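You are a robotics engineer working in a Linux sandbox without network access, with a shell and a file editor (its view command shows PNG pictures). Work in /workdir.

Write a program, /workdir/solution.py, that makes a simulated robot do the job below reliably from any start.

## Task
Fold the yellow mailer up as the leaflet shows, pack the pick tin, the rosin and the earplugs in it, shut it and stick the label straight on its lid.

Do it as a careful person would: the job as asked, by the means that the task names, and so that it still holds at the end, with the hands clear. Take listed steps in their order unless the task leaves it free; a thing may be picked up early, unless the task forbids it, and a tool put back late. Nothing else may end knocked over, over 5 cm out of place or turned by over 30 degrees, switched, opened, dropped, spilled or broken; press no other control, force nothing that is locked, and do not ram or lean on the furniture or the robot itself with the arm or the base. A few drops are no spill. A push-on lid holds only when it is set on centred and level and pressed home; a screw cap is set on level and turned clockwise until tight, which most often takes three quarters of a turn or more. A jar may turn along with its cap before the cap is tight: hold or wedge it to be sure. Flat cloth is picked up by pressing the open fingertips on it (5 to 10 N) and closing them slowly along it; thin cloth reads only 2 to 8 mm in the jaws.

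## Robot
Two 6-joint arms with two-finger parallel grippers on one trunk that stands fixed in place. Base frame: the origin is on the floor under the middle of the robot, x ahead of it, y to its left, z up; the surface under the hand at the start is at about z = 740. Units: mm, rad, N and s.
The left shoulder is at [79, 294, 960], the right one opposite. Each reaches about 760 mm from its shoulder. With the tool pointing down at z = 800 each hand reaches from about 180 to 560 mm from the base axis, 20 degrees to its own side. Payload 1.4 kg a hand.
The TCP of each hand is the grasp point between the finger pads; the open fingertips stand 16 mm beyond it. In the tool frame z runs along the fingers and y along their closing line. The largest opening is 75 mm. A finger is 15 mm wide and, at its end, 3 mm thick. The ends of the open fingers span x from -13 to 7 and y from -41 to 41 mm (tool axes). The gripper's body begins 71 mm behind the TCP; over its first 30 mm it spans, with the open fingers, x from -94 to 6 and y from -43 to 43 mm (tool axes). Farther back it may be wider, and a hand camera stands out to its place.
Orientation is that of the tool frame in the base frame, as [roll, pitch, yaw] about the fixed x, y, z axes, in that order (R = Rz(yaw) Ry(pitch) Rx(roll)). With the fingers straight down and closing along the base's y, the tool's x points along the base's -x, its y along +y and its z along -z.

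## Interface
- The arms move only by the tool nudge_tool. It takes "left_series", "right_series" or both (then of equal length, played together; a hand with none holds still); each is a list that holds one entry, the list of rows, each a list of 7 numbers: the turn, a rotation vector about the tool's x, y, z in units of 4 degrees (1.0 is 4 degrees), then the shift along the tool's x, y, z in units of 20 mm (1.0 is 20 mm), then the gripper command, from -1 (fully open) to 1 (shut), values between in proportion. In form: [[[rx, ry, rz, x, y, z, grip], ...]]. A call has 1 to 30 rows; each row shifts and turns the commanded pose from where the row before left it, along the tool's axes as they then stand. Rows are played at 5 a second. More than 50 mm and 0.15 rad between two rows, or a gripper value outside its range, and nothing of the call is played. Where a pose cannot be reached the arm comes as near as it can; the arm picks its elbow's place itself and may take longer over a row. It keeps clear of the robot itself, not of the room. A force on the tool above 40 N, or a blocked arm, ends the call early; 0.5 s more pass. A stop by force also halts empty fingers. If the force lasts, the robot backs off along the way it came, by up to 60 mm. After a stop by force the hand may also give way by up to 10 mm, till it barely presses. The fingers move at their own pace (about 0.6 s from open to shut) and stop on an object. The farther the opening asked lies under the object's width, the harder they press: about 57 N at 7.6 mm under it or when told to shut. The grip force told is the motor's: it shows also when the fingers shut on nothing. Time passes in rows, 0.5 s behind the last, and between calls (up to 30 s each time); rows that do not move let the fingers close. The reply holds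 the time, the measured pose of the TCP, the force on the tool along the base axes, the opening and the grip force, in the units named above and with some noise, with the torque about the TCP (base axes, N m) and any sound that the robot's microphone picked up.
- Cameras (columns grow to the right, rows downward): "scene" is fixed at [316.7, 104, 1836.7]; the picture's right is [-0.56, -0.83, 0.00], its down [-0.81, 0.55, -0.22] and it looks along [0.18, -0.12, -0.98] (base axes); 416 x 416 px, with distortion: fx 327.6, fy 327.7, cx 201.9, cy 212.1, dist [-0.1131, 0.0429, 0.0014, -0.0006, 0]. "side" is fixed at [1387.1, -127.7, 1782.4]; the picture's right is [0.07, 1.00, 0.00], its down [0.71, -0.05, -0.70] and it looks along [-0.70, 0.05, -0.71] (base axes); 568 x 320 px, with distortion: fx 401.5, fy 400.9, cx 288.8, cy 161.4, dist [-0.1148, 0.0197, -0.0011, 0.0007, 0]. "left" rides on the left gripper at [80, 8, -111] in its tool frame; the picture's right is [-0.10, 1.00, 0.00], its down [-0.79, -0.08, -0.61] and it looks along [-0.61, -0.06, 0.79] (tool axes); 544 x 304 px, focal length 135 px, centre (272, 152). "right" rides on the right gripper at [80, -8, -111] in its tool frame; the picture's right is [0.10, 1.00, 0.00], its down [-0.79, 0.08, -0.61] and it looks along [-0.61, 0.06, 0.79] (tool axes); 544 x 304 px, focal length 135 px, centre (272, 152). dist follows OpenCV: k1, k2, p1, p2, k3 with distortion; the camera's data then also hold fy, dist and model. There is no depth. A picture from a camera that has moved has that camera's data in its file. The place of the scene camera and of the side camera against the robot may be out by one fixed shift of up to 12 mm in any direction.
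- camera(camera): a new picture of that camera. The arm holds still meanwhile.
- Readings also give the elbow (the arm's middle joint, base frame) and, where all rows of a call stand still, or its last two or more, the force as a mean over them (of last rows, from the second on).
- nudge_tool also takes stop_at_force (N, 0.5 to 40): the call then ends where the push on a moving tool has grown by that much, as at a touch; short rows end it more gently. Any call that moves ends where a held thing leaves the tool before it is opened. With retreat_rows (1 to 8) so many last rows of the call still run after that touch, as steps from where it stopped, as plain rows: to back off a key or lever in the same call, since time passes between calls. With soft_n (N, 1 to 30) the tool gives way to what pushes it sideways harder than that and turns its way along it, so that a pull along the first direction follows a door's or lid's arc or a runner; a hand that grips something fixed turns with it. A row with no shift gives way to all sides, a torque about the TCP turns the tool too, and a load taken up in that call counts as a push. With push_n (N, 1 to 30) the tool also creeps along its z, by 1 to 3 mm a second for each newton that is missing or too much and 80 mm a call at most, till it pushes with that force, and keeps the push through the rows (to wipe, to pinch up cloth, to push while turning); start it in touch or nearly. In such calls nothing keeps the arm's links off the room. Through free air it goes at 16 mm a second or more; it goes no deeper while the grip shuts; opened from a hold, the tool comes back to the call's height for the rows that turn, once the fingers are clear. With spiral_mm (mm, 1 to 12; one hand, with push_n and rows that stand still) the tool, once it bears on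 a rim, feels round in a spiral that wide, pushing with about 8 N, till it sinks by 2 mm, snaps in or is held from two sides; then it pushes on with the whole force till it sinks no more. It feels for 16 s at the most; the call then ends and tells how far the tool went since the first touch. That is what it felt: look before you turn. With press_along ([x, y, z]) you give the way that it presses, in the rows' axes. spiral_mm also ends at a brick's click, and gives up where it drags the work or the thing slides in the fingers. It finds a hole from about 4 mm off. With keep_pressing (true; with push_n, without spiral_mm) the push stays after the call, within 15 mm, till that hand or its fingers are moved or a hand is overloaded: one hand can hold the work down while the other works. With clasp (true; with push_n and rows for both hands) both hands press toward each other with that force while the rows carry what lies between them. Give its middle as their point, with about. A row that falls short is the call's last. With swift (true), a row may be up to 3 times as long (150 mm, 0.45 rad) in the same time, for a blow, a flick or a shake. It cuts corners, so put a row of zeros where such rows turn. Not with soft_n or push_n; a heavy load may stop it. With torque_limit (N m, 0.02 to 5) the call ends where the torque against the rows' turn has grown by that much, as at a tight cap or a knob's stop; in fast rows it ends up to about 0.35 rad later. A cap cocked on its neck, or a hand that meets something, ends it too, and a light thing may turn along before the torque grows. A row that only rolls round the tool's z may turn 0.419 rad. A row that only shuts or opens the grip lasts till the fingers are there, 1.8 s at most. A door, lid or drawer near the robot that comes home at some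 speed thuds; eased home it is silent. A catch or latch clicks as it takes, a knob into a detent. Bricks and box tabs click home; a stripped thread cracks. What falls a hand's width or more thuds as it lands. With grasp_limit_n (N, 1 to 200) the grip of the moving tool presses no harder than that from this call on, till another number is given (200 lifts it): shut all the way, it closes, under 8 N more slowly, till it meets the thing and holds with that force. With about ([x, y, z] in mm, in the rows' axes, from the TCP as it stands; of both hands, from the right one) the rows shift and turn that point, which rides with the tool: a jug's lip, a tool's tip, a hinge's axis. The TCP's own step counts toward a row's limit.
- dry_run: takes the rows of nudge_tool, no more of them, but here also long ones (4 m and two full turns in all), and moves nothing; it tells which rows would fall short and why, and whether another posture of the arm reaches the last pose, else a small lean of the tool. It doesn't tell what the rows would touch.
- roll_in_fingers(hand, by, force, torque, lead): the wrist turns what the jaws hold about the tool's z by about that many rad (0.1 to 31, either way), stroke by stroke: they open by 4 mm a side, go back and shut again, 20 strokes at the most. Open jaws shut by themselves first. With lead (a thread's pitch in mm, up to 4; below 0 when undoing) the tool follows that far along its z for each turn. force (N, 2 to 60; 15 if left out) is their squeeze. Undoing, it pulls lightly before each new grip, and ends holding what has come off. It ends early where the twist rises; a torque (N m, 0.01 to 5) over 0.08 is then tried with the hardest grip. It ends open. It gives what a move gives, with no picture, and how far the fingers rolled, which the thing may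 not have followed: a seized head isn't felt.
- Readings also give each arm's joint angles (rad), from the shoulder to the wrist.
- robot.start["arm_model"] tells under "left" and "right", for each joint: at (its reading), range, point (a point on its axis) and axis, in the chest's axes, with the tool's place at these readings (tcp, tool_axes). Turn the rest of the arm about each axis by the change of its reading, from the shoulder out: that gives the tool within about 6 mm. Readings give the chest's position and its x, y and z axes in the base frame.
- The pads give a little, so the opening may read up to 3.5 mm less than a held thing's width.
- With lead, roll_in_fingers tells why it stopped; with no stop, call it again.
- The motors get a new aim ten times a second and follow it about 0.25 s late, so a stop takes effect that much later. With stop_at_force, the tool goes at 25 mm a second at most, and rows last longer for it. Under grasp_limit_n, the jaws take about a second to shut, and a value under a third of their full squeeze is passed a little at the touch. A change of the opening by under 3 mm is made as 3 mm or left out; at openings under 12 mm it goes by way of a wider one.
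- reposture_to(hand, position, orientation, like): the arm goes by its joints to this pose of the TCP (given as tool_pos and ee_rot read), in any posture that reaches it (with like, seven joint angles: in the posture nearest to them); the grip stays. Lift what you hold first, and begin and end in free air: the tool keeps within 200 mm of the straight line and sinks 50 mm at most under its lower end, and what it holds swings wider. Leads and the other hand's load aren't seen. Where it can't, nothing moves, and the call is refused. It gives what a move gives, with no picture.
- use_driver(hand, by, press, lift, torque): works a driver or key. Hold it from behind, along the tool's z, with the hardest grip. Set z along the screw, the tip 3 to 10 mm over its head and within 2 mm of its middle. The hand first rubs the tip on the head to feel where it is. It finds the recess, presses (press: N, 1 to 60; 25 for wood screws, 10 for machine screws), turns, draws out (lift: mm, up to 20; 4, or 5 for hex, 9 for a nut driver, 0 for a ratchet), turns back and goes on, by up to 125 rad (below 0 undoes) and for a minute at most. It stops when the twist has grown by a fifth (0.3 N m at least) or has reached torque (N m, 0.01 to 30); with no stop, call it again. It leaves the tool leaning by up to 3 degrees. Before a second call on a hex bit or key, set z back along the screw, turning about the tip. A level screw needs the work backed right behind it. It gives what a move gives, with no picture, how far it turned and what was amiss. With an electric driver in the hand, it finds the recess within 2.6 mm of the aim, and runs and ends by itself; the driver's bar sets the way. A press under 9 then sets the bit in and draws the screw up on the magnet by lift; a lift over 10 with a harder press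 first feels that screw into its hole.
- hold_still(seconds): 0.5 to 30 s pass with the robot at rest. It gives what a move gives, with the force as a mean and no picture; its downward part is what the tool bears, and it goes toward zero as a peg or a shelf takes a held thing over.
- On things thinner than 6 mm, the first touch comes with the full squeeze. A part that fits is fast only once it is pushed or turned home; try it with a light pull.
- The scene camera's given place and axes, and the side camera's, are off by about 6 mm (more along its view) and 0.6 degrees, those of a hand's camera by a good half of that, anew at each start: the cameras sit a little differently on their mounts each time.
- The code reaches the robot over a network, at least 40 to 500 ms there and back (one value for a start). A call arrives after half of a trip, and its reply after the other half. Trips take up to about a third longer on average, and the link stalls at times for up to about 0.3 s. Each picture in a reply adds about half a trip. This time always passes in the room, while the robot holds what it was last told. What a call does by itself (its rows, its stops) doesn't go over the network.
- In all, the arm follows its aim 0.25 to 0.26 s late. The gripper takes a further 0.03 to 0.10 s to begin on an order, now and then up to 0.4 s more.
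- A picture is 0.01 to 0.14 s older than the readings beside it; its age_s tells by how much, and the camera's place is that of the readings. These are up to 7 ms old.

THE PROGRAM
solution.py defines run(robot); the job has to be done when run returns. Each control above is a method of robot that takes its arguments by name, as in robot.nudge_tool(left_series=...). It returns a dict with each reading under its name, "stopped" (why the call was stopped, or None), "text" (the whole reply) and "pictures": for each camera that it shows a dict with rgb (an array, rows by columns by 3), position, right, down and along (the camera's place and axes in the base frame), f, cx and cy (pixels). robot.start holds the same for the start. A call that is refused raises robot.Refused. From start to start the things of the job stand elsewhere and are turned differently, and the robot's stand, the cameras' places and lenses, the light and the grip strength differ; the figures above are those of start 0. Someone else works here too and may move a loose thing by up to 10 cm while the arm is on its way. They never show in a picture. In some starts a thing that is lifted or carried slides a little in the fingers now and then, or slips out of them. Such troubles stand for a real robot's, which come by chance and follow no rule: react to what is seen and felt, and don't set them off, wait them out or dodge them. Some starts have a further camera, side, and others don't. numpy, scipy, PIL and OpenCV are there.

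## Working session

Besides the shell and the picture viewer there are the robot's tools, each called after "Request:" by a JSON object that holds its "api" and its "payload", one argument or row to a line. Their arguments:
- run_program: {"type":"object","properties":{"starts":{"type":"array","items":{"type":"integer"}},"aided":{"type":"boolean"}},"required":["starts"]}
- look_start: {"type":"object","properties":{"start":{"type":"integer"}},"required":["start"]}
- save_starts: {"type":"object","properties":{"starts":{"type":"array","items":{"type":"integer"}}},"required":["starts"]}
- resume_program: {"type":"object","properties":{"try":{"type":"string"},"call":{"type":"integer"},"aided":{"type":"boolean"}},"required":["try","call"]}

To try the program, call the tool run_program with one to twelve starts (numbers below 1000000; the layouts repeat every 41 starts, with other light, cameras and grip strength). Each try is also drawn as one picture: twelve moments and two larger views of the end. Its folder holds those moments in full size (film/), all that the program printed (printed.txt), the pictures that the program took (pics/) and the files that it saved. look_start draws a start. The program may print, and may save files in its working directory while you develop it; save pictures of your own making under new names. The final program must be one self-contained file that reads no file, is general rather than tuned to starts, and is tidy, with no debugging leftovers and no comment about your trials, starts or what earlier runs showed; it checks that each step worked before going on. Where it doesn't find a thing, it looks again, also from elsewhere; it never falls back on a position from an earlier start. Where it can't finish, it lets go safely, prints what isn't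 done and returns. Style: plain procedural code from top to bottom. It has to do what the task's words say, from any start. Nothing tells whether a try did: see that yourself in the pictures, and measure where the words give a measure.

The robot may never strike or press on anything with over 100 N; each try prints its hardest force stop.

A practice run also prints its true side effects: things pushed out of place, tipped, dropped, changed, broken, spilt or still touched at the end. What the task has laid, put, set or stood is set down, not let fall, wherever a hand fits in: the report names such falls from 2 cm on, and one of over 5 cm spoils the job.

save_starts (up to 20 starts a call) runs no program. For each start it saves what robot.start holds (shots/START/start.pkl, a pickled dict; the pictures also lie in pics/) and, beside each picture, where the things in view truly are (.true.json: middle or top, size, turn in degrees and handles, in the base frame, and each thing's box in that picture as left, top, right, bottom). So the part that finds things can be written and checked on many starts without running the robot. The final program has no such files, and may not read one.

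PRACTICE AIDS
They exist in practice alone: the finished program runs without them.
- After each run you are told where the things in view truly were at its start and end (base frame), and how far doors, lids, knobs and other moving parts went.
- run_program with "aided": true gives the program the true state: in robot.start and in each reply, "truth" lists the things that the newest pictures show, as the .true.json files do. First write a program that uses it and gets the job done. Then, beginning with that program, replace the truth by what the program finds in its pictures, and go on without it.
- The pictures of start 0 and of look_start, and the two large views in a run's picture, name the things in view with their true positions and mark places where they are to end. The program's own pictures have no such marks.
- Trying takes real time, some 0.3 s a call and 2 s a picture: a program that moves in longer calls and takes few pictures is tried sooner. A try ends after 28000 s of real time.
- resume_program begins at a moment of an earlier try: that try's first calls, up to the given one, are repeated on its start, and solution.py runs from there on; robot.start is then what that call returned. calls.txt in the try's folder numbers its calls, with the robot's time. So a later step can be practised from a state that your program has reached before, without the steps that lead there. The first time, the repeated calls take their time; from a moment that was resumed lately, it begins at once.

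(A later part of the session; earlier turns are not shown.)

```bash
cd /workdir && cat src/30_survey.py src/35_things.py src/38_observe.py src/90_run.py; cat dev2.py
```

```text
# ---------------------------------------------------------------- getting one's bearings

def hand_tool(hand, yaw=0, tilt=0, roll=0, spin=0):
    """The orientation for the left hand, or its mirror image for the right."""
    side = SIDE[hand]
    return tool(side * yaw, tilt, side * roll, side * spin)


def home(hand):
    return Way(vec(260, SIDE[hand] * 330, 960), hand_tool(hand, 0, 10))


def looking_at(target, rot, distance):
    return Way(np.array(target, float), rot, tip=EYE + distance * GAZE)


def look(hand, way, jaws=None):
    (travel if hasattr(S, 'mailer') else swing)(hand, way, jaws=jaws, rest=1)
    return snap(hand)


def survey():
    """Find the blank and learn from it how far each arm is from where it reads."""
    for attempt in range(4):
        play({hand: plan_swing(hand, [home(hand)]) for hand in HANDS})
        views = [snap('scene')] * (attempt > 0)
        for hand in HANDS:
            views.append(look(hand, Way(vec(330, SIDE[hand] * (170 - 30 * attempt), 960), hand_tool(hand, -25))))
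            swing(hand, home(hand))
        score, mailer = find_blank(views)
        if score < 0.45:
            continue
        target, views = on_panel('bottom', 30, 0, mailer=mailer), []
        for hand in HANDS:
            for *angles, aside in ((-30, 0, 0, 0, 0), (-20, 10, 0, 70, 0), (-20, 15, -30, 90, 60), (0, 10, -45, 0, -40),
                                   (-40, 30, 0, -30, 0), (-30, 10, 0, -80, 0), (-30, -15, 0, 0, 100)):
                rot = hand_tool(hand, *angles)
                distance = (TABLE + 95 - target[2] + (rot @ (EYE - TIP))[2]) / -(rot @ GAZE)[2]
                for nearer in (0, 50, 100, 150):
                    way = looking_at(target + (0, SIDE[hand] * (aside + nearer), 0), rot, min(distance, 330))
                    way = way._replace(point=way.point + UP * max(0, distance - 330) * -(rot @ GAZE)[2])
                    if joints_for(hand, way, slack=1) is not None:
                        views.append(look(hand, way))
                        break
            swing(hand, home(hand))
        mailer, agree = fit_arms(views, mailer)
        if agree > 0.85:
            S.mailer = mailer
            return
    raise GiveUp('the flat mailer was not found')


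# ---------------------------------------------------------------- the things to pack and the label

ITEMS = {'rosin': (72, 44, 16), 'earplugs': (74, 46, 17), 'pick tin': (95, 57, 16)}
LABEL, FEEDER = (90, 64, 0), (124, 124, 76)
LABEL_HEIGHT = 75


def table_colour(view):
    x, y = np.meshgrid(np.arange(300, 600, 15), np.arange(-450, 450, 15))
    pixels = project(view, np.dstack([x, y, np.full(x.shape, TABLE)]))
    colours = np.dstack([sample(plane, pixels) for plane in np.moveaxis(view.rgb, 2, 0)]).reshape(-1, 3)
    grey = colours[colours.min(axis=1) > np.maximum(40, 0.65 * colours.max(axis=1))]
    return np.median(grey, axis=0) if len(grey) > 20 else vec(120, 115, 110)


def tint(view, name):
    """How much each pixel speaks for a thing's colour (1) or against it (-1). The label is bright on a dark feeder."""
    red, green, blue = np.moveaxis(view.rgb / table_colour(view), 2, 0)
    if name == 'label':
        return ((np.minimum(green, blue) - 0.8) / 0.3).clip(-1, 2.5)
    own, rest = {'pick tin': (red, green + np.abs(green - blue)), 'earplugs': (green, np.maximum(red, blue)),
                 'rosin': (blue, np.maximum(red, green))}[name]
    return ((own - rest) / (own + 0.2) / 0.1 - 1).clip(-1, 1)


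def corners_of(box):
    """The corners of a box's top."""
    signs = np.array([(1, 1, 1), (-1, 1, 1), (-1, -1, 1), (1, -1, 1)])
    return box.middle + signs * box.size / 2 @ rot_z(box.yaw).T


def fit_box(view, colour, box):
    """Fit a box's silhouette to the edges of its colour. Gives the fit and, for each of its four sides,
    the share of it that agrees."""
    def moved(change):
        return Box(box.middle + (*change[:2], 0), box.yaw + change[2], box.size)

    def edge_pixels(change, onward=0.0):
        corners, shares = corners_of(moved(change)), np.linspace(0.22, 0.78, 10)[:, None, None] + onward
        sides = np.roll(corners, -1, axis=0) - corners
        shown = (np.cross(sides, UP) * (view.place - corners)).sum(axis=1) > 0
        return project(view, (corners + shares * sides - np.outer(shown, UP) * box.size[2]).reshape(-1, 3))

    def residual(change):
        return (((edge_pixels(change) - pixels) * normals).sum(axis=1) + change[3]) * (strength > 0.4)

    change = np.zeros(4)
    for reach in (6, 4, 2.5, 2):
        pixels, steps = edge_pixels(change), np.arange(-reach - 1.5, reach + 1.6, 0.5)
        normals = unit(edge_pixels(change, 0.01) - pixels)[:, ::-1] * (1, -1)
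        normals *= np.sign(((pixels - pixels.mean(axis=0)) * normals).sum(axis=1))[:, None]
        amount = sample(colour, pixels[:, None] + normals[:, None] * (steps[:, None] + change[3]))
        shift, strength = peak(np.nan_to_num(amount[:, :-4] - amount[:, 4:]).clip(0), steps[2:-2], reach)
        pixels = pixels + normals * (shift[:, None] + change[3])
        change, _ = least_squares(residual, change, vec(10, 10, 10, 0.5), reach / 3, rounds=2)
    return moved(change), ((strength > 0.4) & (np.abs(residual(change)) < 1.2)).reshape(-1, 4).mean(axis=0)


def find_label(view):
    """Seek the label by the dark top of the feeder round it. Gives its box, or None, and whether that is exact."""
    def outlines(yaw):
        half = [(45, 32), (-15, 32), (-15, 58), (92, 58)]
        return [np.array(mirrored(half)) @ rot_z(yaw)[:2, :2].T]

    dark = ((0.65 - view.bright / table_colour(view)[:2].mean()) / 0.15).clip(-1, 1) * view.free
    votes = np.nan_to_num(top_view(view, dark, TABLE + LABEL_HEIGHT, 3))
    score, x, y, yaw = best_place(votes, 3, outlines, range(-90, 90, 4), 15)
    box, agree = fit_box(view, tint(view, 'label'), Box(vec(x, y, TABLE + LABEL_HEIGHT), yaw, LABEL))
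    return box if score > 0.35 else None, score > 0.45 and np.sort(agree)[1] > 0.65


def sharp_edges(view, name):
    """How much each pixel speaks for the outline of a tin that lies on its lid and shows bare metal."""
    shade = np.log(cv2.GaussianBlur(view.bright, (0, 0), 0.8) + 20)
    edges = (cv2.morphologyEx(shade, cv2.MORPH_GRADIENT, np.ones((3, 3))) / 0.04 - 1).clip(0, 3)
    foreign = view.yellow | ~view.free | np.any([tint(view, other) > 0.8 for other in ITEMS if other != name], axis=0)
    return np.where(cv2.dilate(cv2.medianBlur(foreign.astype(np.uint8), 5), np.ones((5, 5))), 0, edges)


def find_thing(view, name, near, within, upturned=False):
    """Seek a thing within so far of a place on what it lies on. Gives its box, or None, and whether that is exact."""
    def outlines(yaw):
        corners = corners_of(Box(np.zeros(3), yaw, size + 6 * upturned))
        inner = corners_of(Box(np.zeros(3), yaw, size - 8))
        return [np.vstack([corners, corners[0], inner[0], inner[::-1]]) if upturned else corners]

    size = vec(*LABEL if name == 'label' else ITEMS[name])
    colour, height = sharp_edges(view, name) if upturned else tint(view, name), near[2] + size[2]
    counts = top_view(view, colour * ((view.bright > 45) | (colour > 0) | (name == 'label')), height, 3)
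    votes = cv2.morphologyEx(np.nan_to_num(counts).clip(-1, 3 if upturned else 1), cv2.MORPH_CLOSE, np.ones((1, 1) if upturned else (6, 6)))
    rows, columns = np.indices(votes.shape)
    votes[np.hypot(3 * rows - near[0], 3 * columns - 700 - near[1]) > within + 60] = 0
    score, x, y, yaw = best_place(votes, 3, outlines, range(-90, 90, 6), 4 if upturned else 12)
    box, agree = fit_box(view, colour, Box(vec(x, y, height - size[2] / 2), yaw, size))
    return box._replace(yaw=wrap(box.yaw, 180)) if score > 0.5 else None, score > 0.58 and np.sort(agree)[1] > 0.65


def find_item(view, name, near, within):
    """Seek an item by its colour and, if it has fallen, also by its outline."""
    box, exact = find_thing(view, name, near, within)
    if not exact and name in S.fallen:
        upturned, sure = find_thing(view, name, near, min(within, 110), upturned=True)
        return (upturned, sure) if sure or not box else (box, exact)
    return box, exact


# ---------------------------------------------------------------- looking at the work

LOOKOUTS = (0, 215, 160, -10, 20), (-60, 240, 190, -25, 5), (20, 260, 200, -15, 10)   # x, y, z, yaw, tilt


def lookout(hand, number=0):
    x, y, z, *angles = LOOKOUTS[number]
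    return Way(vec(np.clip(S.mailer['x'], 345, 430) + x, S.mailer['y'] + SIDE[hand] * y, TABLE + z), hand_tool(hand, *angles))


def loose_creases():
    """The creases that have been bent and that no latched side wall holds."""
    held = ('front', 'back', *S.latched) if S.latched else ()
    return [name for name in CREASES if S.mailer[name] > 10 and name.split()[0] not in held and 'rim' not in name]


def observe(*changed):
    """Look at the mailer with both hands; changed names the creases that may be far from what is expected.
    As long as the views do not bear out what is made of them, look from elsewhere too."""
    S.views, best = [], (0, None)
    for number in range(len(LOOKOUTS)):
        for hand in HANDS:
            attempt('looking', lambda: travel(hand, lookout(hand, number), None if S.arm[hand].load else OPEN, rest=1))
        S.views += [snap(hand) for hand in HANDS]
        snap('scene')
        mailer = track(S.views, S.mailer, list(dict.fromkeys([*changed, *loose_creases() * (number > 0)])))
        best = max(best, (agreement(S.views, mailer), mailer), key=lambda pair: pair[0])
        if best[0] > 0.6:
            break
    if best[0] < 0.4:
        raise GiveUp('the mailer is not to be seen as it should be')
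    S.mailer = best[1]


def glance(hand, *changed):
    """Follow the mailer with one picture from a hand that waits beside it."""
    views = [snap(hand)]
    mailer = track(views, S.mailer, changed)
    if agreement(views, mailer) > 0.5:
        S.mailer.update({name: mailer[name] for name in ('x', 'y', 'yaw', *changed)})


def seek(name, places, floor=TABLE):
    """Find a thing, looking down from one of these places after the other and then from right above it."""
    def look_down(x, y, within):
        above = np.clip(x, 230, 520)
        rot = hand_tool(hand, 0, np.clip((above - 400) / 6, -15, 20))
        view = look(hand, Way(vec(above, y, floor), rot, tip=TIP + (15, 0, 110)), OPEN)
        return find_label(view) if name == 'label' else find_item(view, name, vec(x, y, floor), within)

    hand = 'right' if name == 'label' else 'left'
    for place in places:
        with contextlib.suppress(Mishap):
            box, exact = look_down(*place, 220)
            if box and (not exact or np.hypot(*(box.middle[:2] - place)) > 50):
                box, exact = look_down(*box.middle[:2], 60)
            if exact:
                return box
    raise GiveUp(f'the {name} was not found')


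def seek_item(name):
    known = [S.things.pop(name).middle[:2]] if name in S.things else []
    S.things[name] = seek(name, known + [(380, 290), (260, 320), (520, 300), (400, 430), (400, 170), (280, 170), (560, 160)])
    return S.things[name]


def seek_label():
    known = [S.label.middle[:2]] if hasattr(S, 'label') else []
    S.label = seek('label', known + [(380, -420), (380, -300), (330, -520), (480, -450)], TABLE + LABEL_HEIGHT)
    middle = S.label.middle + rot_z(S.label.yaw) @ (38, 0, -LABEL_HEIGHT / 2)
    S.things.update(feeder=Box(middle, S.label.yaw, FEEDER), label=S.label)


# ---------------------------------------------------------------- the job

def prepare():
    survey()
    seek_label()
    S.work = np.clip(S.mailer['x'], 345, 385), max(corners_of(S.things['feeder'])[:, 1].max() + 330, 0)
    travel('right', home('right'))
    make_room()
    observe()


def raise_walls():
    for wall in ('back', 'front'):
        achieve(f'raising the {wall} wall', lambda: S.mailer[wall] > 70, lambda: raise_wall(wall),
                wall, f'{RAISING[wall][0]} {wall} ear', 'left wing', tries=5)


def fold_ears():
    for wall, hand in itertools.product(('back', 'front'), HANDS):
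        ear = f'{hand} {wall} ear'
        achieve(f'folding in the {ear}', lambda: S.mailer[ear] > 72, lambda: fold_ear(hand, wall), ear, wall)
    for wall in ('back', 'front'):
        achieve(f'straightening the {wall} wall', lambda: S.mailer[wall] > 79, lambda: straighten(wall), wall,
                tries=2, needed=False)


def fold_sides():
    for hand in HANDS:
        clicks = S.clicks
        achieve(f'folding the {hand} side', lambda: S.clicks > clicks, lambda: fold_side(hand),
                hand + ' outer', hand + ' inner', tries=8)
        S.latched.append(hand)
        S.mailer.update({f'{hand} {name}': 90 for name in ('outer', 'rim', 'inner')})


def pack_items():
    put_at(385, 10, 0, within=(25, 6))
    for name in PACKED:
        achieve(f'packing the {name}', lambda: lies_in_box(name), lambda: pack(name))


def shut_box():
    put_at(388, 10, 2, within=(25, 7))
    for hand in HANDS:
        wing = hand + ' wing'
        achieve(f'folding the {wing}', lambda: S.mailer[wing] > 82, lambda: fold_wing(hand), wing)
    achieve('shutting the lid', lambda: S.mailer['lid'] > 81, shut_lid, 'lid')


def label_box():
    achieve('sticking the label on', label_on_lid, stick_label, 'lid', tries=3)
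    achieve('pressing the lid home', lambda: S.mailer['lid'] > 85, press_lid, 'lid', tries=3)


def put_back():
    """Lay whatever is in the hands down where it was taken from, and draw back."""
    for hand, arm in S.arm.items():
        with contextlib.suppress(Mishap):
            if arm.load:
                take_over(hand)
                travel(hand, raised(arm.source, 50))
                move(hand, arm.source, step=6, rest=1)
                arm.load = []
    withdraw()


STEPS = prepare, raise_walls, fold_ears, fold_sides, pack_items, shut_box, label_box


def run(robot):
    begin(robot)
    for number, step in enumerate(STEPS):
        try:
            step()
        except (GiveUp, Mishap, robot.Refused) as trouble:
            print(f'Stopped: {trouble}. Not done:', ', '.join(left.__name__.replace('_', ' ') for left in STEPS[number:]))
            put_back()
            return
exec(open('/workdir/lib.py').read())
import traceback,os,copy
D=SimpleNamespace(trace=[],n=0,log=[],truth={},t0=time.time(),tag='',off=None,stage=0,cheat=True,k=0)
SHORT=lambda t:t.replace('yellow mailer ','')
class Wrap:
    def __init__(s,r): s._r=r; s.start=r.start; s.Refused=r.Refused
    def __getattr__(s,k):
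        f=getattr(s._r,k)
        def g(**a):
            r=f(**a); D.n+=1
            for t in r.get('truth') or []: D.truth[SHORT(t['name'])]=dict(t,n=D.n)
            if k=='camera':
                D.log.append(dict(n=D.n,cam=a['camera'],pic=r['pictures'][a['camera']],reading={x:y for x,y in S.reading.items() if x not in('pictures','truth','text')},truth=copy.deepcopy(D.truth),arm=copy.deepcopy(S.arm),mailer=dict(getattr(S,'mailer',{})),things=dict(S.things),tag=D.tag,by=sys._getframe(2).f_code.co_name,off=D.off))
            elif k!='dry_run':
                try: D.trace.append(dict(n=D.n,t=r['time'],st=stack(),m=true_mailer() if D.off else None,fresh=[SHORT(t['name']) for t in r.get('truth') or []],tilt=D.truth.get('yellow mailer',{}).get('tilt'),z=D.truth.get('yellow mailer',{}).get('centre',[0,0,0])[2],model=dict(getattr(S,'mailer',{})),things={x:D.truth[x] for x in (*ITEMS,'label') if x in D.truth},
                    **{h:dict(q=np.array(r[h+'_joint angles'])[JOINTS]+S.arm[h].offset,goal=S.arm[h].goal,want=S.arm[h].force,f=r.get(h+'_mean force',r[h+'_contact_force']),o=r[h+'_opening'],g=r[h+'_grip_force']) for h in HANDS}))
                except Exception as e: P('trace',repr(e))
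                odd=[l[:150] for l in r['text'].split('\n') if l and not l.startswith(('left_','right_','time','chest','stops so','stopped in','left joints','right joints','truth'))]
                if odd or (r['stopped'] and 'held thing' not in r['stopped']): P('  !',D.n,stack(),(r['stopped'] or '')[:90],odd)
            return r
        return g
def stack():
    return '>'.join(f'{f.name}:{f.lineno}' for f in traceback.extract_stack() if '/src/' in f.filename and f.filename.split('/')[-1][:2] not in('10','90') and f.name not in('achieve',))
def P(*a):
    print(*[np.round(x,1).tolist() if isinstance(x,(np.ndarray,float)) else x for x in a],file=D.f); D.f.flush()
def mark(name):
    pickle.dump(({k:v for k,v in S.__dict__.items() if k!='robot'},D.n,D.truth,D.off,D.stage),open(f'mark_{D.n}.pkl','wb')); P(f'== {D.n} t{S.reading["time"]:.0f} r{time.time()-D.t0:.0f}',name)
def tname(k):
    if k in('front','back'): return k+' wall'
    if k in('lid','tuck'): return k.replace('tuck','tuck flap')
    return k.replace('outer','outer wall').replace('inner','inner wall').replace('rim','wall top').replace('wing','lid wing')
def to_cal(p,off=None):
    c0,c1,a=off or D.off; p=vec(*p); return np.r_[c1+(rot_z(a)@np.r_[p[:2]-c0,0])[:2],p[2:]]
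def true_mailer(truth=None,off=None,base=None):
    truth=truth or D.truth; m=dict(base or S.mailer)
    for k in CREASES:
        v=truth.get(tname(k),{}).get('now')
        if v is not None: m[k]=v
    t=truth['yellow mailer']; c,yaw=vec(*t['centre']),t['yaw']+90; l=truth.get('lid')
    if l and l.get('n',0)>t.get('n',0) and l['now']>60:
        a=l['axis']; yaw=np.degrees(np.arctan2(a[0],-a[1])); c=vec(*l['pivot'])-rot_z(yaw)@(59+74*cos(m['back']),0,0)
    p=to_cal(c,off); m.update(x=p[0],y=p[1],yaw=wrap(yaw+(off or D.off)[2])); return m
AB=lambda k:''.join(w[0] for w in k.split()).upper() if ' ' in k else k
def state(m,ks=None): return f"({m['x']:.0f},{m['y']:.0f},{m['yaw']:.1f}) "+' '.join(f'{AB(k)}{m[k]:.0f}' for k in (ks or CREASES) if ks or abs(m[k])>6)
def thing_error(name,box):
    t=D.truth.get(name)
    return '' if not t else f"{name} {np.round(box.middle[:2]).tolist()} yaw {box.yaw:.0f} err {np.round(box.middle[:2]-to_cal(t['centre'])[:2],1).tolist()} {wrap(box.yaw-t['yaw']-D.off[2]-90*(name=='label'),180):.1f}"
_survey,_observe,_achieve,_seek,_put_at,_agreement,_lies=survey,observe,achieve,seek,put_at,agreement,lies_in_box
def agreement(v,m): D.q=getattr(D,'q',[])+[round(_agreement(v,m),2)]; return D.q[-1]
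def lies_in_box(name):
    r=_lies(name)
    if not D.off or name not in D.truth: return r
    m=true_mailer(); p=rot_z(-m['yaw'])@(to_cal(D.truth[name]['centre'])-(m['x'],m['y'],TABLE)); t=abs(p[0])<40 and abs(p[1])<80 and p[2]<50
    if t or r: P('   in box',name,p,'tilt',D.truth[name].get('tilt'),'seen',r)
    return t if D.cheat else r
def survey():
    _survey(); t=D.truth.get('yellow mailer')
    if t: D.off=(vec(*t['centre'][:2]),pose()[:2],wrap(S.mailer['yaw']-t['yaw']-90)); P('cal',pose(),'off',D.off[1]-D.off[0],D.off[2])
    mark('surveyed')
def observe(*ks):
    expected=dict(S.mailer); D.tag=','.join(ks); D.q=[]; r=None
    try: _observe(*ks)
    except GiveUp:
        if not(D.cheat and D.off): raise
    D.tag=''
    if D.off:
        m=true_mailer(base=expected); bad=' '.join(f'{AB(k)}{S.mailer[k]-m[k]:+.0f}' for k in m if abs(S.mailer[k]-m[k])>(2.5 if k in'xy' else 1.5 if k=='yaw' else 6))
        P('   T',state(m),'tilt%s'%D.truth['yellow mailer'].get('tilt') if D.truth['yellow mailer'].get('tilt') else '','|',*D.q,bad)
        if D.cheat: S.mailer=m
    else: P('   V',state(S.mailer),*D.q)
    return r
def seek(name,*a):
    b=_seek(name,*a)
    if D.off and (name=='label' or D.stage>0 or name not in D.__dict__): P('   saw',thing_error(name,b)); D.__dict__[name]=1
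    return b
def achieve(what,is_done,step,*a,**k):
    def marked(): mark(what); step()
    return _achieve(what,is_done,marked,*a,**k)
def print(*a,file=None,_p=print,**k):
    if file is None and hasattr(D,'f'): _p('  MSG',*a,file=D.f); D.f.flush()
    _p(*a,file=file,**k)
def where_things():
    m=true_mailer(); out=[]
    for k in (*ITEMS,'label'):
        t=D.truth.get(k)
        if t: out.append(f"{k} {np.round(rot_z(-m['yaw'])@(to_cal(t['centre'])-(m['x'],m['y'],TABLE))).tolist()} yaw {wrap(t['yaw']+D.off[2]+90*(k=='label')-m['yaw'],180):.1f} tilt {t.get('tilt')}")
    P('   '+'; '.join(out))
def full(res=None,cheat=True,upto=99,then=None):
    def run(robot):
        D.f=open('out.txt','w'); D.cheat=cheat
        if res:
            for r,c in res:
                z=pickle.load(open(f'/workdir/runs/{r}/mark_{c}.pkl','rb'))
                if abs(z[0]['reading']['time']-robot.start['time'])<3 and np.allclose(z[0]['reading']['left_joint angles'],robot.start['left_joint angles'],atol=.01): break
            else: raise Exception('no mark')
            st,D.n,D.truth,D.off,D.stage=z; S.fallen=[]; S.__dict__.update(st); [a.__dict__.setdefault('astray',True) for a in S.arm.values()]; S.robot=Wrap(robot); P('resumed',r,c)
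        else:
            begin(Wrap(robot))
            for t in robot.start.get('truth') or []: D.truth[SHORT(t['name'])]=dict(t,n=0)
        try:
            if then: then()
            else:
                for D.stage in range(D.stage,min(upto,len(STEPS))):
                    if D.stage: mark('stage '+STEPS[D.stage].__name__)
                    STEPS[D.stage]()
                    if D.off and D.stage>=4: where_things()
        except Exception as e: P('FAILED',repr(e),'>'.join(f'{f.name}:{f.lineno}' for f in traceback.extract_tb(e.__traceback__)[1:]))
        finally:
            pickle.dump(D.log,open('log.pkl','wb')); pickle.dump((D.trace,S.arm),open('trace.pkl','wb')); P('end call',D.n,'t',round(S.reading['time']),'real',round(time.time()-D.t0),'cpu',round(time.process_time()))
    return run
def load_mark(run,call):
    st,D.n,D.truth,D.off,D.stage=pickle.load(open(rundir(run)+f'/mark_{call}.pkl','rb')); S.__dict__.update(st)
def gaps(h,q):
    c,r=balls_at(h,q); c=c[0]; o,ro=balls_at(OTHER[h],S.arm[OTHER[h]].goal); g={'arm':(cdist(c,o[0])-ro).min(1)-r,'card':card_distance(c,S.mailer)-r,'table':c[:,2]-TABLE-r}
    g.update({k:box_distance(c,b)-r for k,b in S.things.items()}); return {k:(round(v.min()),int(v.argmin()),np.round(c[v.argmin()]).tolist()) for k,v in g.items() if v.min()<30}
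```

```bash
cd /workdir && cat src/40_fold.py
```

```text
# ---------------------------------------------------------------- holding and sliding

def spot(x, y, z=0):
    """The place in the room of a point in the mailer's frame."""
    return vec(S.mailer['x'], S.mailer['y'], TABLE) + along(x, y, z)


def along(x, y, z=0):
    """A direction of the mailer's frame in the room."""
    return rot_z(S.mailer['yaw']) @ (x, y, z)


def facing(hand, *angles):
    """A hand's orientation in the mailer's frame."""
    return rot_z(S.mailer['yaw']) @ hand_tool(hand, *angles)


def lowest_corner(rot, y=0):
    """The corner of the fingertips that touches first from above."""
    return TIP + (-5 * np.clip(rot[2, 0] / 0.1, -1, 1), y, 0)


def backed_off(way, by):
    return Way(way.point - by * way.rot[:, 2], way.rot, tip=way.tip)


def raised(way, by, down=0):
    return way._replace(point=way.point + by * UP, force=way.force - down * UP)


def together(ways, step=30, rest=0):
    play({hand: plan(hand, ways[hand], step) for hand in ways}, rest)


def press(ways, force, jaws):
    """Come down with these hands and keep pressing."""
    for hand, way in ways.items():
        travel(hand, raised(way, 35), jaws)
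        S.arm[hand].holding = way
    together({hand: [raised(way, 10)] for hand, way in ways.items()}, step=20)
    together({hand: [raised(way, 0, min(3, force)), raised(way, 0, force)] for hand, way in ways.items()}, step=4, rest=1)


def hold(hand, point, rot, force, jaws=SHUT):
    press({hand: Way(point, rot, tip=lowest_corner(rot))}, force, jaws)


def lean(hand, force):
    """Change the force of a hand that holds the mailer down."""
    move(hand, S.arm[hand].holding._replace(force=force), step=4, rest=1)


def let_go(*hands):
    ways = {hand: S.arm[hand].holding for hand in hands}
    ways = {hand: way._replace(point=where(hand, way.tip).point * (1, 1, 0) + way.point * UP)
            for hand, way in ways.items()}
    together({hand: [way] for hand, way in ways.items()}, rest=1)
    together({hand: [raised(way, 10), raised(way, 35)] for hand, way in ways.items()})
    for hand in hands:
        S.arm[hand].holding = None


def withdraw():
    """Draw both hands back from whatever they were doing; one that carries nothing opens a little first."""
    for hand in sorted(HANDS, key=lambda hand: S.arm[hand].holding is not None):
        with contextlib.suppress(Mishap):
            take_over(hand)
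            S.arm[hand].holding = None
            if not S.arm[hand].load:
                set_jaws(hand, min(OPEN, opening(hand) + 14), grasp_limit_n=200)
            if room(hand, S.arm[hand].goal)[0] < 15:
                move(hand, raised(backed_off(where(hand), 45), 10), step=10)


def attempt(what, step):
    try:
        step()
    except Mishap as trouble:
        print(f'{what}: {trouble}')
        withdraw()


def achieve(what, is_done, step, *creases, tries=4, needed=True):
    """Take a step, look at these creases, and take it again until it is seen to have worked."""
    for _ in range(tries):
        if is_done():
            return
        attempt(what, step)
        observe(*creases)
    if needed and not is_done():
        raise GiveUp(what)


def pose():
    return vec(*(S.mailer[name] for name in ('x', 'y', 'yaw')))


def slide(points, *poses, force=9, roll=-10):
    """Slide the mailer through these poses under the fingertips of both hands; a hand that lags pushes harder."""
    def fingertip(hand):
        return Way(spot(*points[hand]), rot_z(S.mailer['yaw'] - middle) @ hand_tool(hand, 0, 0, roll))

    middle, push, extra = (S.mailer['yaw'] + poses[-1][2]) / 2, {}, dict.fromkeys(HANDS, np.zeros(3))
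    press({hand: fingertip(hand) for hand in HANDS}, force, SHUT)
    height = {hand: (where(hand).point - fingertip(hand).point)[2] + 0.4 * force for hand in HANDS}
    path = [place for start, end in zip([pose(), *poses], poses)
            for place in np.linspace(start, end, 2 + int(np.linalg.norm((end - start) * (1, 1, 4)) / 16))[1:]]
    for number, place in enumerate(path + path[-1:] * 4):
        S.mailer.update(zip(('x', 'y', 'yaw'), place))
        for hand in HANDS:
            before, S.arm[hand].holding = S.arm[hand].holding, raised(fingertip(hand), height[hand])
            if number < len(path):
                push[hand] = force * (0.33 * unit((S.arm[hand].holding.point - before.point) * (1, 1, 0)) - UP)
        together({hand: [S.arm[hand].holding._replace(force=push[hand] + extra[hand])] for hand in HANDS}, step=8)
        miss = {hand: (spot(*points[hand]) - where(hand).point) * (1, 1, 0) for hand in HANDS}
        if number >= len(path) - 1 and max(map(np.linalg.norm, miss.values())) < 3.5:
            break
        extra = {hand: limited(extra[hand] + miss[hand] / 9, 0.55 * force) for hand in HANDS}
    let_go(*HANDS)


def handy_points(*poses):
    """A point of the flat blank for each hand, such that both stay apart and within easy reach in these poses."""
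    points = [*itertools.product((-35, 0, 35), range(-225, 226, 30), [CARD]),
              *itertools.product((-105, 95, 160), (-70, 0, 70), [CARD])]
    paths = np.array([[rot_z(yaw) @ point + (x, y, TABLE) for x, y, yaw in poses] for point in points])
    cramped = 3 * (270 - paths[..., 0]).clip(0) + 5 * (90 - box_distance(paths, S.things['feeder'])).clip(0)
    left, right = ((np.linalg.norm(paths - (60, side * 300, TABLE), axis=-1).clip(380) + cramped).max(axis=1)
                   for side in SIDE.values())
    apart = (paths[:, None, :, 1] - paths[None, :, :, 1]).min(axis=-1)
    cost = np.maximum.outer(left, right) + 0.1 * np.add.outer(left, right) + 5 * (220 - apart).clip(0) + 0.02 * apart
    return {hand: points[index] for hand, index in zip(HANDS, np.unravel_index(cost.argmin(), cost.shape))}


def palm_on_wall(hand, down=0, height=80, cock=0):
    """The gripper's body on top of a side wall that stands between its fingers."""
    return Way(spot(-44, SIDE[hand] * (100 + 0.3 * cock), height - 62), facing(hand, 0, 40, cock), -down * UP,
               vec(6, 0, -71) - 62 * facing(hand, 0, 40)[2])


def drag(hand, target):
    """Move the open box by a finished side wall."""
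    travel(hand, palm_on_wall(hand, height=170), 40)
    move(hand, palm_on_wall(hand, height=90), step=12, rest=1)
    set_jaws(hand, SHUT)
    S.mailer.update(zip(('x', 'y', 'yaw'), target))
    move(hand, palm_on_wall(hand, height=91), step=8, rest=1)
    settle(hand, 3)
    set_jaws(hand, 40)
    move(hand, palm_on_wall(hand, height=170), step=15)


def shift_mailer(target):
    """Move the mailer in the way that suits how far it is folded."""
    if S.mailer['lid'] > 80:
        slide({hand: (0, SIDE[hand] * 78, HEIGHT) for hand in HANDS}, target, force=6, roll=-24)
    elif S.latched:
        drag(S.latched[0], target)
    elif S.mailer['back'] > 15:
        slide({hand: (0, SIDE[hand] * (225 if S.mailer[hand + ' inner'] < 8 else 140), CARD) for hand in HANDS}, target)
    else:
        poses = pose() * (1, 0, 1) + (0, target[1], 0), target
        slide(handy_points(pose(), *poses), *poses)


def put_at(x, y, yaw, within=(14, 4.5)):
    """Bring the mailer to this place, unless a half-folded side wall or lid leaves no hold for that."""
    for _ in range(4):
        if np.hypot(*(pose()[:2] - (x, y))) < within[0] and abs(S.mailer['yaw'] - yaw) < within[1]:
            return
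        if 25 < S.mailer['lid'] < 80 or not S.latched and max(S.mailer[hand + ' outer'] for hand in HANDS) > 15:
            return
        attempt('moving the mailer', lambda: shift_mailer(vec(x, y, yaw)))
        observe()


# ---------------------------------------------------------------- front and back wall

def on_arc(name, x, y, angle):
    """With a crease at this angle: a point of its panel, the way out from the crease and the way it folds."""
    rot, shift = unfold({**S.mailer, name: angle})[name]
    return shift + rot @ (x, y, 0), rot @ (*PANELS[name].outward, 0), rot[:, 2]


def pry(hand, name, x, y, to, tilt=0):
    """Raise a flat panel by its edge. The pad of the outer finger first lifts it a little by friction,
    then takes it again further up the pad and bends it over."""
    def at_edge(angle, push, bend=0.0, tilt=0, depth=0, gap=0):
        rot = facing(hand, 0, tilt, -10)
        point, outward, normal = on_arc(name, x, y, angle)
        tip = lowest_corner(rot, SIDE[hand] * 25) + depth * rot[2]
        return Way(point - CARD / 2 * normal + gap * outward + floor * UP, rot, bend * normal - push * outward, tip)

    def slipped(angle):
        way = at_edge(angle, 0)
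        return np.linalg.norm(way.point - where(hand, way.tip).point) > 32

    floor, flat = 0, S.mailer[name] < 12
    travel(hand, raised(at_edge(0, 0, gap=8 if flat else 20, tilt=0 if flat else tilt), 40 if flat else 70), 50)
    lean(OTHER[hand], along(0, SIDE[hand] * 4.5, -21))
    for firm in (4, 6, 8) if flat else ():
        move(hand, raised(at_edge(0, 0, gap=7), 9), step=20, rest=1)
        settle(hand, 3)
        move(hand, raised(at_edge(0, 0, gap=6), 1, down=firm), step=2, rest=1)
        floor = where(hand, at_edge(0, 0).tip).point[2] - TABLE + 1
        for _ in range(5):
            move(hand, raised(at_edge(0, 3), 0, down=1.5), step=2, rest=1)
            if felt(hand)[2] < 7:
                break
            floor += 0.7
        move(hand, raised(at_edge(0, 9), 0, down=3), step=3, rest=1)
        if not slipped(0):
            move(hand, *[at_edge(angle, 9, 1.4) for angle in range(4, 45, 4)], step=10, rest=3)
        lifted = not slipped(44)
        move(hand, *[at_edge(36, 6, 0.7)] * lifted, at_edge(28, 3), at_edge(24, 0, gap=12), step=8)
        if lifted:
            break
    move(hand, at_edge(10, 0, gap=14, tilt=tilt), raised(at_edge(0, 0, gap=10, tilt=tilt), 3), step=8, rest=1)
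    move(hand, raised(at_edge(0, 6, tilt=tilt), 3), step=4, rest=1)
    move(hand, *[at_edge(angle, np.interp(angle, (45, 80), (6, 1)), 1.4, tilt, np.interp(angle, (45, 80), (7, 14)))
                 for angle in range(12, to + 1, 4)], step=10, rest=6)
    lean(OTHER[hand], -18 * UP)
    move(hand, *[at_edge(angle, 0, 0, tilt, 14) for angle in range(to - 10, 49, -10)], at_edge(50, 0, tilt=tilt, gap=25),
         step=15)
    S.mailer[name] = 45


# Which hand raises a wall by its ear, where and how askew it pinches, and the ear's angle on the way.
STROKE = (0, 30, 60, 90, 120, 146)
RAISING = {'back': ('left', (108, 124, 0), 23, (42, 38, 27, 8, -10, -15)),
           'front': ('right', (-113, -128, 0), 31, (40, 37, 30, 6, -17, -24))}


def ear_grip(wall, angle, down=0, bend=None):
    """The grip on a wall's ear when the wall stands at this angle."""
    hand, point, askew, bends = RAISING[wall]
    ear = f'{hand} {wall} ear'
    rot, shift = unfold({**S.mailer, wall: angle, ear: np.interp(angle, STROKE, bends) if bend is None else bend})[ear]
    return Way(shift + rot @ point, rot @ rot_z(-askew) @ hand_tool(hand, roll=-90), -down * UP)


def pinch(hand, grip, jaws, approach=50):
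    """Go along the fingers to this grip and shut them on the card."""
    travel(hand, backed_off(grip, approach), jaws)
    move(hand, backed_off(grip, approach - 12), step=6, rest=1)
    settle(hand)
    move(hand, grip, step=7, rest=1)
    set_jaws(hand, SHUT, rest=5)
    if opening(hand) < 1.2:
        raise Mishap('the fingers missed the card')


def raise_wall(wall):
    """Pry up an ear of the wall, pinch it and bend the wall far over by it, so that it stays upright."""
    hand, point, _, _ = RAISING[wall]
    ear, other = f'{hand} {wall} ear', OTHER[hand]
    if wall == 'back':
        put_at(S.work[0], S.work[1], 12 + 0.1 * (S.work[0] - 345) + 0.07 * S.work[1])
    else:
        put_at(400 - 0.22 * S.work[1], S.work[1], 17 + 0.1 * S.work[1])
    if S.mailer[wall] < 20 and S.mailer[ear] < 28:
        hold(other, spot(15 * np.sign(point[0]), SIDE[other] * 5, CARD), facing(other, -70, 35), 18, OPEN)
        pry(hand, ear, 95 * np.sign(point[0]), SIDE[hand] * 155, 88)
        let_go(other)
        observe(ear)
        if S.mailer[ear] < 28:
            raise Mishap('the ear stayed flat')
    start = max(S.mailer[wall], 0)
    pinch(hand, ear_grip(wall, start, bend=S.mailer[ear]), 26)
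    move(hand, *[ear_grip(wall, angle, 3) for angle in np.linspace(start, STROKE[-1], 38)], step=10, rest=1)
    if opening(hand) < 1.2:
        raise Mishap('the ear slipped out')
    wait(12)
    move(hand, *[ear_grip(wall, angle, 3) for angle in range(STROKE[-1], 89, -4)], step=10, rest=1)
    set_jaws(hand, 20)
    S.mailer.update({wall: 84, ear: 5})
    move(hand, backed_off(ear_grip(wall, 90), 45), step=15)


# ---------------------------------------------------------------- ears

# For the ears of each wall: where the fingertips push, and the hand's angles at 0 and at 145 degrees.
TUCKING = {'back': (82, (-15, 5, -60), (15, 20, -60)), 'front': (-72, (-80, 45, 30), (-84, 50, 0))}


def bend_over(hand, name, behind, top, run_up=22):
    """Push a flap far over with the shut fingers and keep it there until its crease has given."""
    start = S.mailer[name]
    travel(hand, backed_off(behind(start - run_up), 45), SHUT)
    move(hand, backed_off(behind(start - run_up), 33), step=6, rest=1)
    settle(hand, 4)
    move(hand, behind(start - run_up), step=12, rest=1)
    move(hand, *[behind(angle, 1.5) for angle in np.linspace(start, top, int((top - start) / 8) + 2)], step=10, rest=2)
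    wait(10)
    move(hand, *map(behind, range(top - 10, 64, -12)), backed_off(behind(66), 50), step=15)
    S.mailer[name] = 88


def hold_bottom(hand, force=18):
    x, roll = (14, 12) if hand == 'left' else (-5, 0)
    hold(hand, spot(x, SIDE[hand] * (22 if S.latched else 38), CARD), facing(hand, -90, 30, roll), force)


def fold_ear(hand, wall):
    def behind(angle, force=0):
        x, first, last = TUCKING[wall]
        point, _, normal = on_arc(ear, x, SIDE[hand] * 143, angle)
        rot = facing(hand, *(vec(*first) + (vec(*last) - first) * np.clip(angle / 145, 0, 1)))
        return Way(point - 6 * normal, rot, force * normal)

    ear = f'{hand} {wall} ear'
    put_at(388 - 0.2 * S.work[1] if wall == 'back' else 400 + 0.12 * S.work[1], S.work[1], -1, within=(18, 4))
    hold_bottom(OTHER[hand])
    bend_over(hand, ear, behind, 148)
    let_go(OTHER[hand])


def straighten(wall):
    """Push a leaning wall upright again."""
    def behind(angle, force=0):
        x, y, angles = {'back': (95, 88, (-6, 4, -64)), 'front': (-117, 70, (-80, 35, 32))}[wall]
        point, _, normal = on_arc(wall, x, y, angle)
        return Way(point - 6 * normal, facing('left', *angles), force * normal)

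    start = S.mailer[wall]
    hold_bottom('right')
    travel('left', backed_off(behind(start - 18), 35), SHUT)
    move('left', behind(start - 18), *[behind(angle, 1.3) for angle in np.linspace(start, 93, 5)], step=10, rest=2)
    move('left', behind(66), backed_off(behind(66), 80), step=12)
    S.mailer[wall] = 84
    let_go('right')


# ---------------------------------------------------------------- side walls

def inner_grip(hand, outer, inner, force=0):
    """The grip on an inner wall when it and the outer wall stand at these angles."""
    rot, shift = unfold({**S.mailer, hand + ' outer': outer, hand + ' rim': 0, hand + ' inner': inner})[hand + ' inner']
    return Way(shift + rot @ (-30, SIDE[hand] * 230, 0), rot @ hand_tool(hand, 0, 15, -90),
               force * on_arc(hand + ' outer', 0, 0, outer)[2])


def astride(hand, outer, depth=28, lean=58, jaws=54, push=1.7):
    """Jaws round the fold of a side wall, the outer fingertip on the outer wall at depth under the fold."""
    point, _, normal = on_arc(hand + ' outer', 15, SIDE[hand] * (184 - depth), outer)
    return Way(point - CARD / 2 * normal, facing(hand, 0, 40, -lean), push * normal,
               TIP + (0, SIDE[hand] * jaws / 2, 0), jaws)


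def inner_angle(hand):
    return S.mailer[hand + ' rim'] + S.mailer[hand + ' inner']


def lift_side(hand):
    """Pinch the inner wall and stand the outer wall up by it."""
    outer, inner = max(S.mailer[hand + ' outer'], 0), inner_angle(hand)
    pinch(hand, inner_grip(hand, outer, inner), 40)
    move(hand, *[inner_grip(hand, *angles, min(1.5, angles[0] / 10)) for angles in np.linspace((outer, inner), (90, 12), 19)],
         step=10, rest=2)
    wait(8)
    move(hand, *[inner_grip(hand, *angles) for angles in np.linspace((85, 20), (55, 32), 7)], step=10)
    set_jaws(hand, 30)
    S.mailer.update({hand + ' outer': 48, hand + ' inner': 40})
    move(hand, backed_off(inner_grip(hand, 55, 32), 45), step=15)


def roll_side(hand):
    """Push the outer wall upright and close the jaws round the fold, so that the inner wall rolls in."""
    outer, inner = S.mailer[hand + ' outer'], hand + ' inner'
    start = backed_off(astride(hand, outer), 80)
    point, _, normal = on_arc(inner, 0, SIDE[hand] * 220, S.mailer[inner])
    beyond = (start.point - start.rot @ (0, SIDE[hand] * 54, 0) - point) @ normal    # of the upper fingertip
    travel(hand, start._replace(point=start.point - max(0, beyond + 28) * normal), 54)
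    move(hand, astride(hand, outer, push=0), step=10, rest=2)
    move(hand, *[astride(hand, angle) for angle in np.linspace(outer, 90, 8)], step=10, rest=2)
    keys = (28, 58, 54), (34, 40, 50), (42, 15, 46), (52, 0, 34), (58, 0, 27)
    for first, last in zip(keys, keys[1:]):
        move(hand, *[astride(hand, 90, *values) for values in between(first, last, parts=4)], step=10, rest=1)
        if abs(lag(hand) @ along(0, 1)) > 16:
            raise Mishap('the inner wall does not roll in')
    S.mailer.update({f'{hand} {name}': 90 for name in ('outer', 'rim', 'inner')})


def latch(hand):
    """Press the inner wall's tabs into their slots. A tight grip would keep the wall from sinking, so the
    loose jaws are cocked a little more before each press, until the tabs are over the slots and click."""
    clicks = S.clicks
    for cock in (0, 4, 6, 8, 10, 12, 14) * 2:
        with contextlib.suppress(Mishap):
            if cock == 0:
                move(hand, palm_on_wall(hand, height=84), palm_on_wall(hand, 8), jaws=24, step=5, rest=2)
                set_jaws(hand, SHUT)
                set_jaws(hand, 14)
            else:
                move(hand, palm_on_wall(hand, 3, cock=cock), step=4, rest=2)
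                move(hand, palm_on_wall(hand, 25, cock=cock), step=4, rest=2)
        if S.clicks > clicks:
            with contextlib.suppress(Mishap):
                move(hand, palm_on_wall(hand, 8), palm_on_wall(hand, 24), jaws=20, step=4, rest=2)
            break
    move(hand, palm_on_wall(hand, height=82), step=6, rest=1)
    set_jaws(hand, 26 if S.clicks > clicks else 60, rest=2)
    if S.clicks == clicks:
        S.mailer = bent({**S.mailer, hand + ' outer': 51}, hand + ' inner', 113)
    move(hand, palm_on_wall(hand, height=175), step=15)


def fold_side(hand):
    """Take a side wall one stage on: pry up its inner wall, stand it up, or roll it in."""
    put_at(400, S.work[1], 0.03 * S.work[1], within=(25, 7))
    if S.mailer[hand + ' outer'] > 28:
        hold_bottom(OTHER[hand], 12)
        roll_side(hand)
        latch(hand)
    elif inner_angle(hand) > 32:
        hold_bottom(OTHER[hand], 12)
        lift_side(hand)
    else:
        hold_bottom(OTHER[hand])
        pry(hand, hand + ' inner', -10, SIDE[hand] * 257, 112, tilt=28)
    let_go(OTHER[hand])
```

```bash
cd /workdir && cat src/60_lid.py src/70_label.py; cat lib.py | head -60; cat ed.py
```

```text
# ---------------------------------------------------------------- the lid

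def tuck_grip(hand, lid, tuck, down=0, askew=22, spin=0):
    rot, shift = unfold({**S.mailer, 'lid': lid, 'tuck': tuck})['tuck']
    return Way(shift + rot @ (295, SIDE[hand] * 62, 0), rot @ rot_z(-SIDE[hand] * askew) @ hand_tool(hand, 0, 0, -90, spin),
               -down * UP)


def fold_wing(hand):
    """One hand steadies the lid by its tuck flap while the other bends a wing in."""
    def behind(angle, force=0):
        point, _, normal = on_arc(wing, 183, SIDE[hand] * 139, angle)
        rot = facing(hand, *(vec(-3, 6, -56) + vec(18, 15, -4) * np.clip(angle / 145, 0, 1)))
        return Way(point - 6 * normal, rot, force * normal)

    wing, other = hand + ' wing', OTHER[hand]
    grip = tuck_grip(other, S.mailer['lid'], S.mailer['tuck'])
    pinch(other, grip, 45)
    move(other, raised(grip, 0, down=4), rest=1)
    bend_over(hand, wing, behind, 148 if S.mailer[wing] < 60 else 154, np.interp(S.mailer[wing], (-15, 0, 60), (22, 36, 26)))
    move(other, grip, rest=1)
    set_jaws(other, 30, rest=2)
    move(other, backed_off(grip, 60), step=15)


def lid_tool(lean):
    return rot_z(S.mailer['yaw']) @ rot_y(-lean) @ hand_tool('left', -90, 48)


def astride_lid(lid, tuck, lean, jaws, down=4, off=CARD / 2):
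    """Jaws round the fold between lid and tuck flap, the near fingertip on the flap."""
    point = on_panel('tuck', 294, 5, -off, {**S.mailer, 'lid': lid, 'tuck': tuck})
    return Way(point, lid_tool(lean), along(0.25 * down * (lean < 8), 0, -down), TIP + (5, -jaws / 2, 0), jaws)


def far_on_lid(lid, lean, jaws, down=3):
    """The far fingertip on the lid."""
    point = on_panel('lid', 203, 5, -CARD / 2, {**S.mailer, 'lid': lid})
    return Way(point, lid_tool(lean), -down * UP, TIP + (5, jaws / 2, 0), jaws)


def leave_lid(why):
    """Open the jaws and lift them off the lid, which springs back."""
    take_over('left')
    set_jaws('left', OPEN)
    S.mailer.update(lid=28, tuck=55)
    move('left', raised(where('left'), 100), step=8)
    raise Mishap(why)


def check_tuck(least):
    """See where the lid is, and from the near fingertip how far the flap is folded."""
    glance('right', 'lid')
    rot, shift = unfold(S.mailer)['lid']
    outward, _, inward = (where('left', TIP + (5, -opening('left') / 2, 0)).point - shift) @ rot - (248.3, 0, 0)
    S.mailer['tuck'] = np.degrees(np.arctan2(inward, outward)) + 2
    if S.mailer['tuck'] < min(least, 162 - S.mailer['lid']) or np.hypot(inward, outward) < 20:
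        leave_lid('the tuck flap has slipped')


def hand_tuck_over(lid):
    """The right hand bends the tuck flap down, and the left one takes it over."""
    def grip(lid, tuck, down=4):
        return tuck_grip('right', lid, tuck, down, 12, 180)._replace(force=along(0.2 * down, 0, -down))

    start = S.mailer['lid'], S.mailer['tuck']
    pinch('right', grip(*start, 0), 45 if start[1] < 30 else 32)
    follow('right', [grip(*angles) for angles in between(start, (lid, 95), parts=6)] + [grip(lid, 95)] * 2, along(1, 0))
    S.mailer.update(lid=lid, tuck=92)
    glance('left')
    travel('left', astride_lid(lid, 92, 0, OPEN, 0, off=35), OPEN, rest=1)
    move('left', astride_lid(lid, 92, 0, OPEN, 0, off=10), step=6, rest=1)
    settle('left', 3)
    move('left', astride_lid(lid, 92, 0, OPEN, 3), astride_lid(lid, 92, 0, 55), step=4, rest=2)
    snap('left')
    move('right', grip(lid, 92, 0), jaws=22, rest=3)
    move('right', backed_off(grip(lid, 92, 0), 60), step=12)
    travel('right', lookout('right'), OPEN)


def fold_tuck():
    """Close the jaws until the flap is folded far enough to go into the box, and no further: it has to
    spring out again to hold the lid. Gives the jaws' opening."""
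    lid, extra = S.mailer['lid'], 0
    for tuck, jaws in ((95, 55), (101, 55), (107, 50), (110, 48), (114, 46), (116, 44)):
        extra = follow('left', [astride_lid(lid, tuck, 0, jaws, 5)], along(1, 0), extra)
        if tuck > 105:
            S.mailer['tuck'] = 116
            check_tuck(tuck - 12)
            if S.mailer['tuck'] > 116:
                break
    return jaws


def swing_lid(upright, jaws):
    """Take the lid down until the folded flap's edge is in the box."""
    move('left', *[astride_lid(lid, 116, lean, jaws, down) for lid, lean, down in
                   between((S.mailer['lid'], 0, 5), (upright + 58, 29, 2), parts=14)], step=10, rest=1)
    extra = 0
    for lids in ((63, 66, 66), (66, 68), (68, 70)):
        extra = follow('left', [astride_lid(upright + lid, 116, 34, jaws, 2) for lid in lids], UP, extra)
        S.mailer['lid'] = upright + 65
        check_tuck(105)
        if S.mailer['lid'] > upright + 56:
            return
    if S.mailer['lid'] < upright + 52:
        leave_lid('the lid does not go down')


def press_lid():
    hold('left', spot(-35, 0, TOP), facing('left', -75, 30), 14)
    wait(8)
    let_go('left')


def shut_lid():
    """Swing the lid with its folded flap into the box, let the flap spring out and press the lid down."""
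    if S.mailer['lid'] > 70:
        return press_lid()
    if S.mailer['tuck'] > 20:
        observe('lid', 'tuck')
    upright = 90 - S.mailer['back']
    hand_tuck_over(np.clip(S.mailer['lid'], upright + 10, upright + 18))
    jaws = fold_tuck()
    swing_lid(upright, jaws)
    move('left', *[far_on_lid(upright + lid, *values) for lid, *values in between((66, 34, jaws), (68, 10, 55), (72, 5, 74))],
         step=10, rest=2)
    snap('right')
    move('left', *[far_on_lid(upright + lid, 5, 74) for lid in range(76, 91, 3)], far_on_lid(upright + 90, 5, 74, 12),
         step=10, rest=2)
    wait(8)
    move('left', far_on_lid(upright + 90, 5, 74, 0), far_on_lid(upright + 30, 5, 74, 0), step=15)
    S.mailer.update({'back': 89, 'front': 89, 'lid': 91, 'tuck': 96, 'left wing': 91, 'right wing': 91})


# ---------------------------------------------------------------- the label

LABEL_PLACE = (0, -20)      # its middle in the mailer's frame


def label_tool(yaw):
    return tool(yaw, 40, 0, 90)


def peel_label():
    """Lift the end that stands out over the feeder with the lower finger, pinch it and draw the label off."""
    def on_label(x, y=0, z=0):
        return S.label.middle + rot_z(S.label.yaw) @ (x, y, z)

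    def under(angle, jaws=42, back=0):
        return Way(on_label(-15 - back - 30 * cos(angle), 0, 30 * sin(angle)), label_tool(S.label.yaw),
                   tip=vec(0, -jaws / 2, -2), jaws=jaws)

    seek_label()
    travel('right', backed_off(under(-12, back=14), 45), 42, rest=1)
    snap('right')
    move('right', under(-12, back=14), step=8, rest=1)
    settle('right')
    move('right', *map(under, range(-12, 51, 6)), step=4, rest=1)
    settle('right')
    move('right', *[under(50, jaws) for jaws in (35, 28, 22, 16, 10, 5, 0)], rest=4)
    grip = S.arm['right'].source = under(50, 0)
    move('right', *[grip._replace(point=grip.point + rot_z(S.label.yaw) @ (ahead, 0, up))
                    for ahead, up in ((2, 12), (10, 30), (22, 50), (24, 90))], step=4, rest=1)
    view = snap('right')
    pixels = project(view, np.array([on_label(x, y) for x in (0, 15, 30) for y in (-20, 0, 20)]))
    if np.median(np.nan_to_num(sample(tint(view, 'label'), pixels), nan=-1)) > 0:
        raise Mishap('the label is still on its feeder')
    del S.things['label']
    S.arm['right'].load = [(x, 0, z, 16) for x in (-18, 18) for z in (30, 55, 80)]


def lay_label():
    """Set the label's far end on the lid, lay the rest down behind it and slip the fingers off."""
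    def laying(back, height, jaws=SHUT):
        point = spot(LABEL_PLACE[0] + LABEL[0] / 2 - back, LABEL_PLACE[1], TOP + height)
        return Way(point, label_tool(S.mailer['yaw']), tip=vec(0, -jaws / 2, 26), jaws=jaws)

    travel('right', laying(38, 90))
    move('right', laying(38, 60), step=8, rest=1)
    settle('right')
    snap('left')
    move('right', laying(38, 46), laying(55, 27), laying(60, 12), laying(63, 1), step=4, rest=2)
    snap('left')
    S.arm['right'].load = []
    hold('left', spot(28, -8, TOP), facing('left', -75, 42), 12)
    move('right', *[laying(63, 1, jaws) for jaws in (8, 16, 24)], rest=2)
    move('right', laying(73, -1, 24), laying(98, -2, 24), laying(123, 1, 24), step=4, rest=1)
    travel('right', lookout('right'))
    let_go('left')
    for x in (0, -30):
        hold('left', spot(LABEL_PLACE[0] + x, LABEL_PLACE[1], TOP), facing('left', -75, 30), 10)
        let_go('left')


def stick_label():
    if not S.arm['right'].load:
        put_at(380, -30, 26, within=(20, 7))
        peel_label()
    lay_label()


def label_on_lid():
    return not S.arm['right'].load and any(find_thing(view, 'label', spot(*LABEL_PLACE, TOP), 25)[0] for view in S.views)
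import glob
for _f in sorted(glob.glob('/workdir/src/*.py')): exec(compile(open(_f).read(),_f,'exec'))
import pickle,time,sys
def offline(s=0):
    begin(SimpleNamespace(start=pickle.load(open(f'/workdir/shots/{s}/start.pkl','rb'))))
np.set_printoptions(suppress=True,precision=1,linewidth=200)
import types
_m=sys.modules['waymod']=types.ModuleType('waymod'); _m.Way=Way; Way.__module__='waymod'
_m.Box=Box; Box.__module__='waymod'
def rundir(r): return sorted(glob.glob(f'/workdir/runs/{r}*'))[0]
def sub(f,a,b,n=1):
    f=f if '.' in f else __import__('glob').glob(f'/workdir/src/{f}*')[0]
    s=open(f).read(); assert s.count(a)>=1,(f,a); open(f,'w').write(s.replace(a,b) if n==0 else s.replace(a,b,n))
def put(f,name,new):
    """replace top-level function name by new text"""
    import re
    f=f if '.' in f else __import__('glob').glob(f'/workdir/src/{f}*')[0]
    s=open(f).read(); m=re.search(r'^def '+name+r'\(.*?(?=^\S|\Z)',s,re.S|re.M); assert m,name
    tail=m[0][len(m[0].rstrip('\n')):]
    open(f,'w').write(s[:m.start()]+(new.strip('\n')+tail if new else '')+s[m.end():])
```

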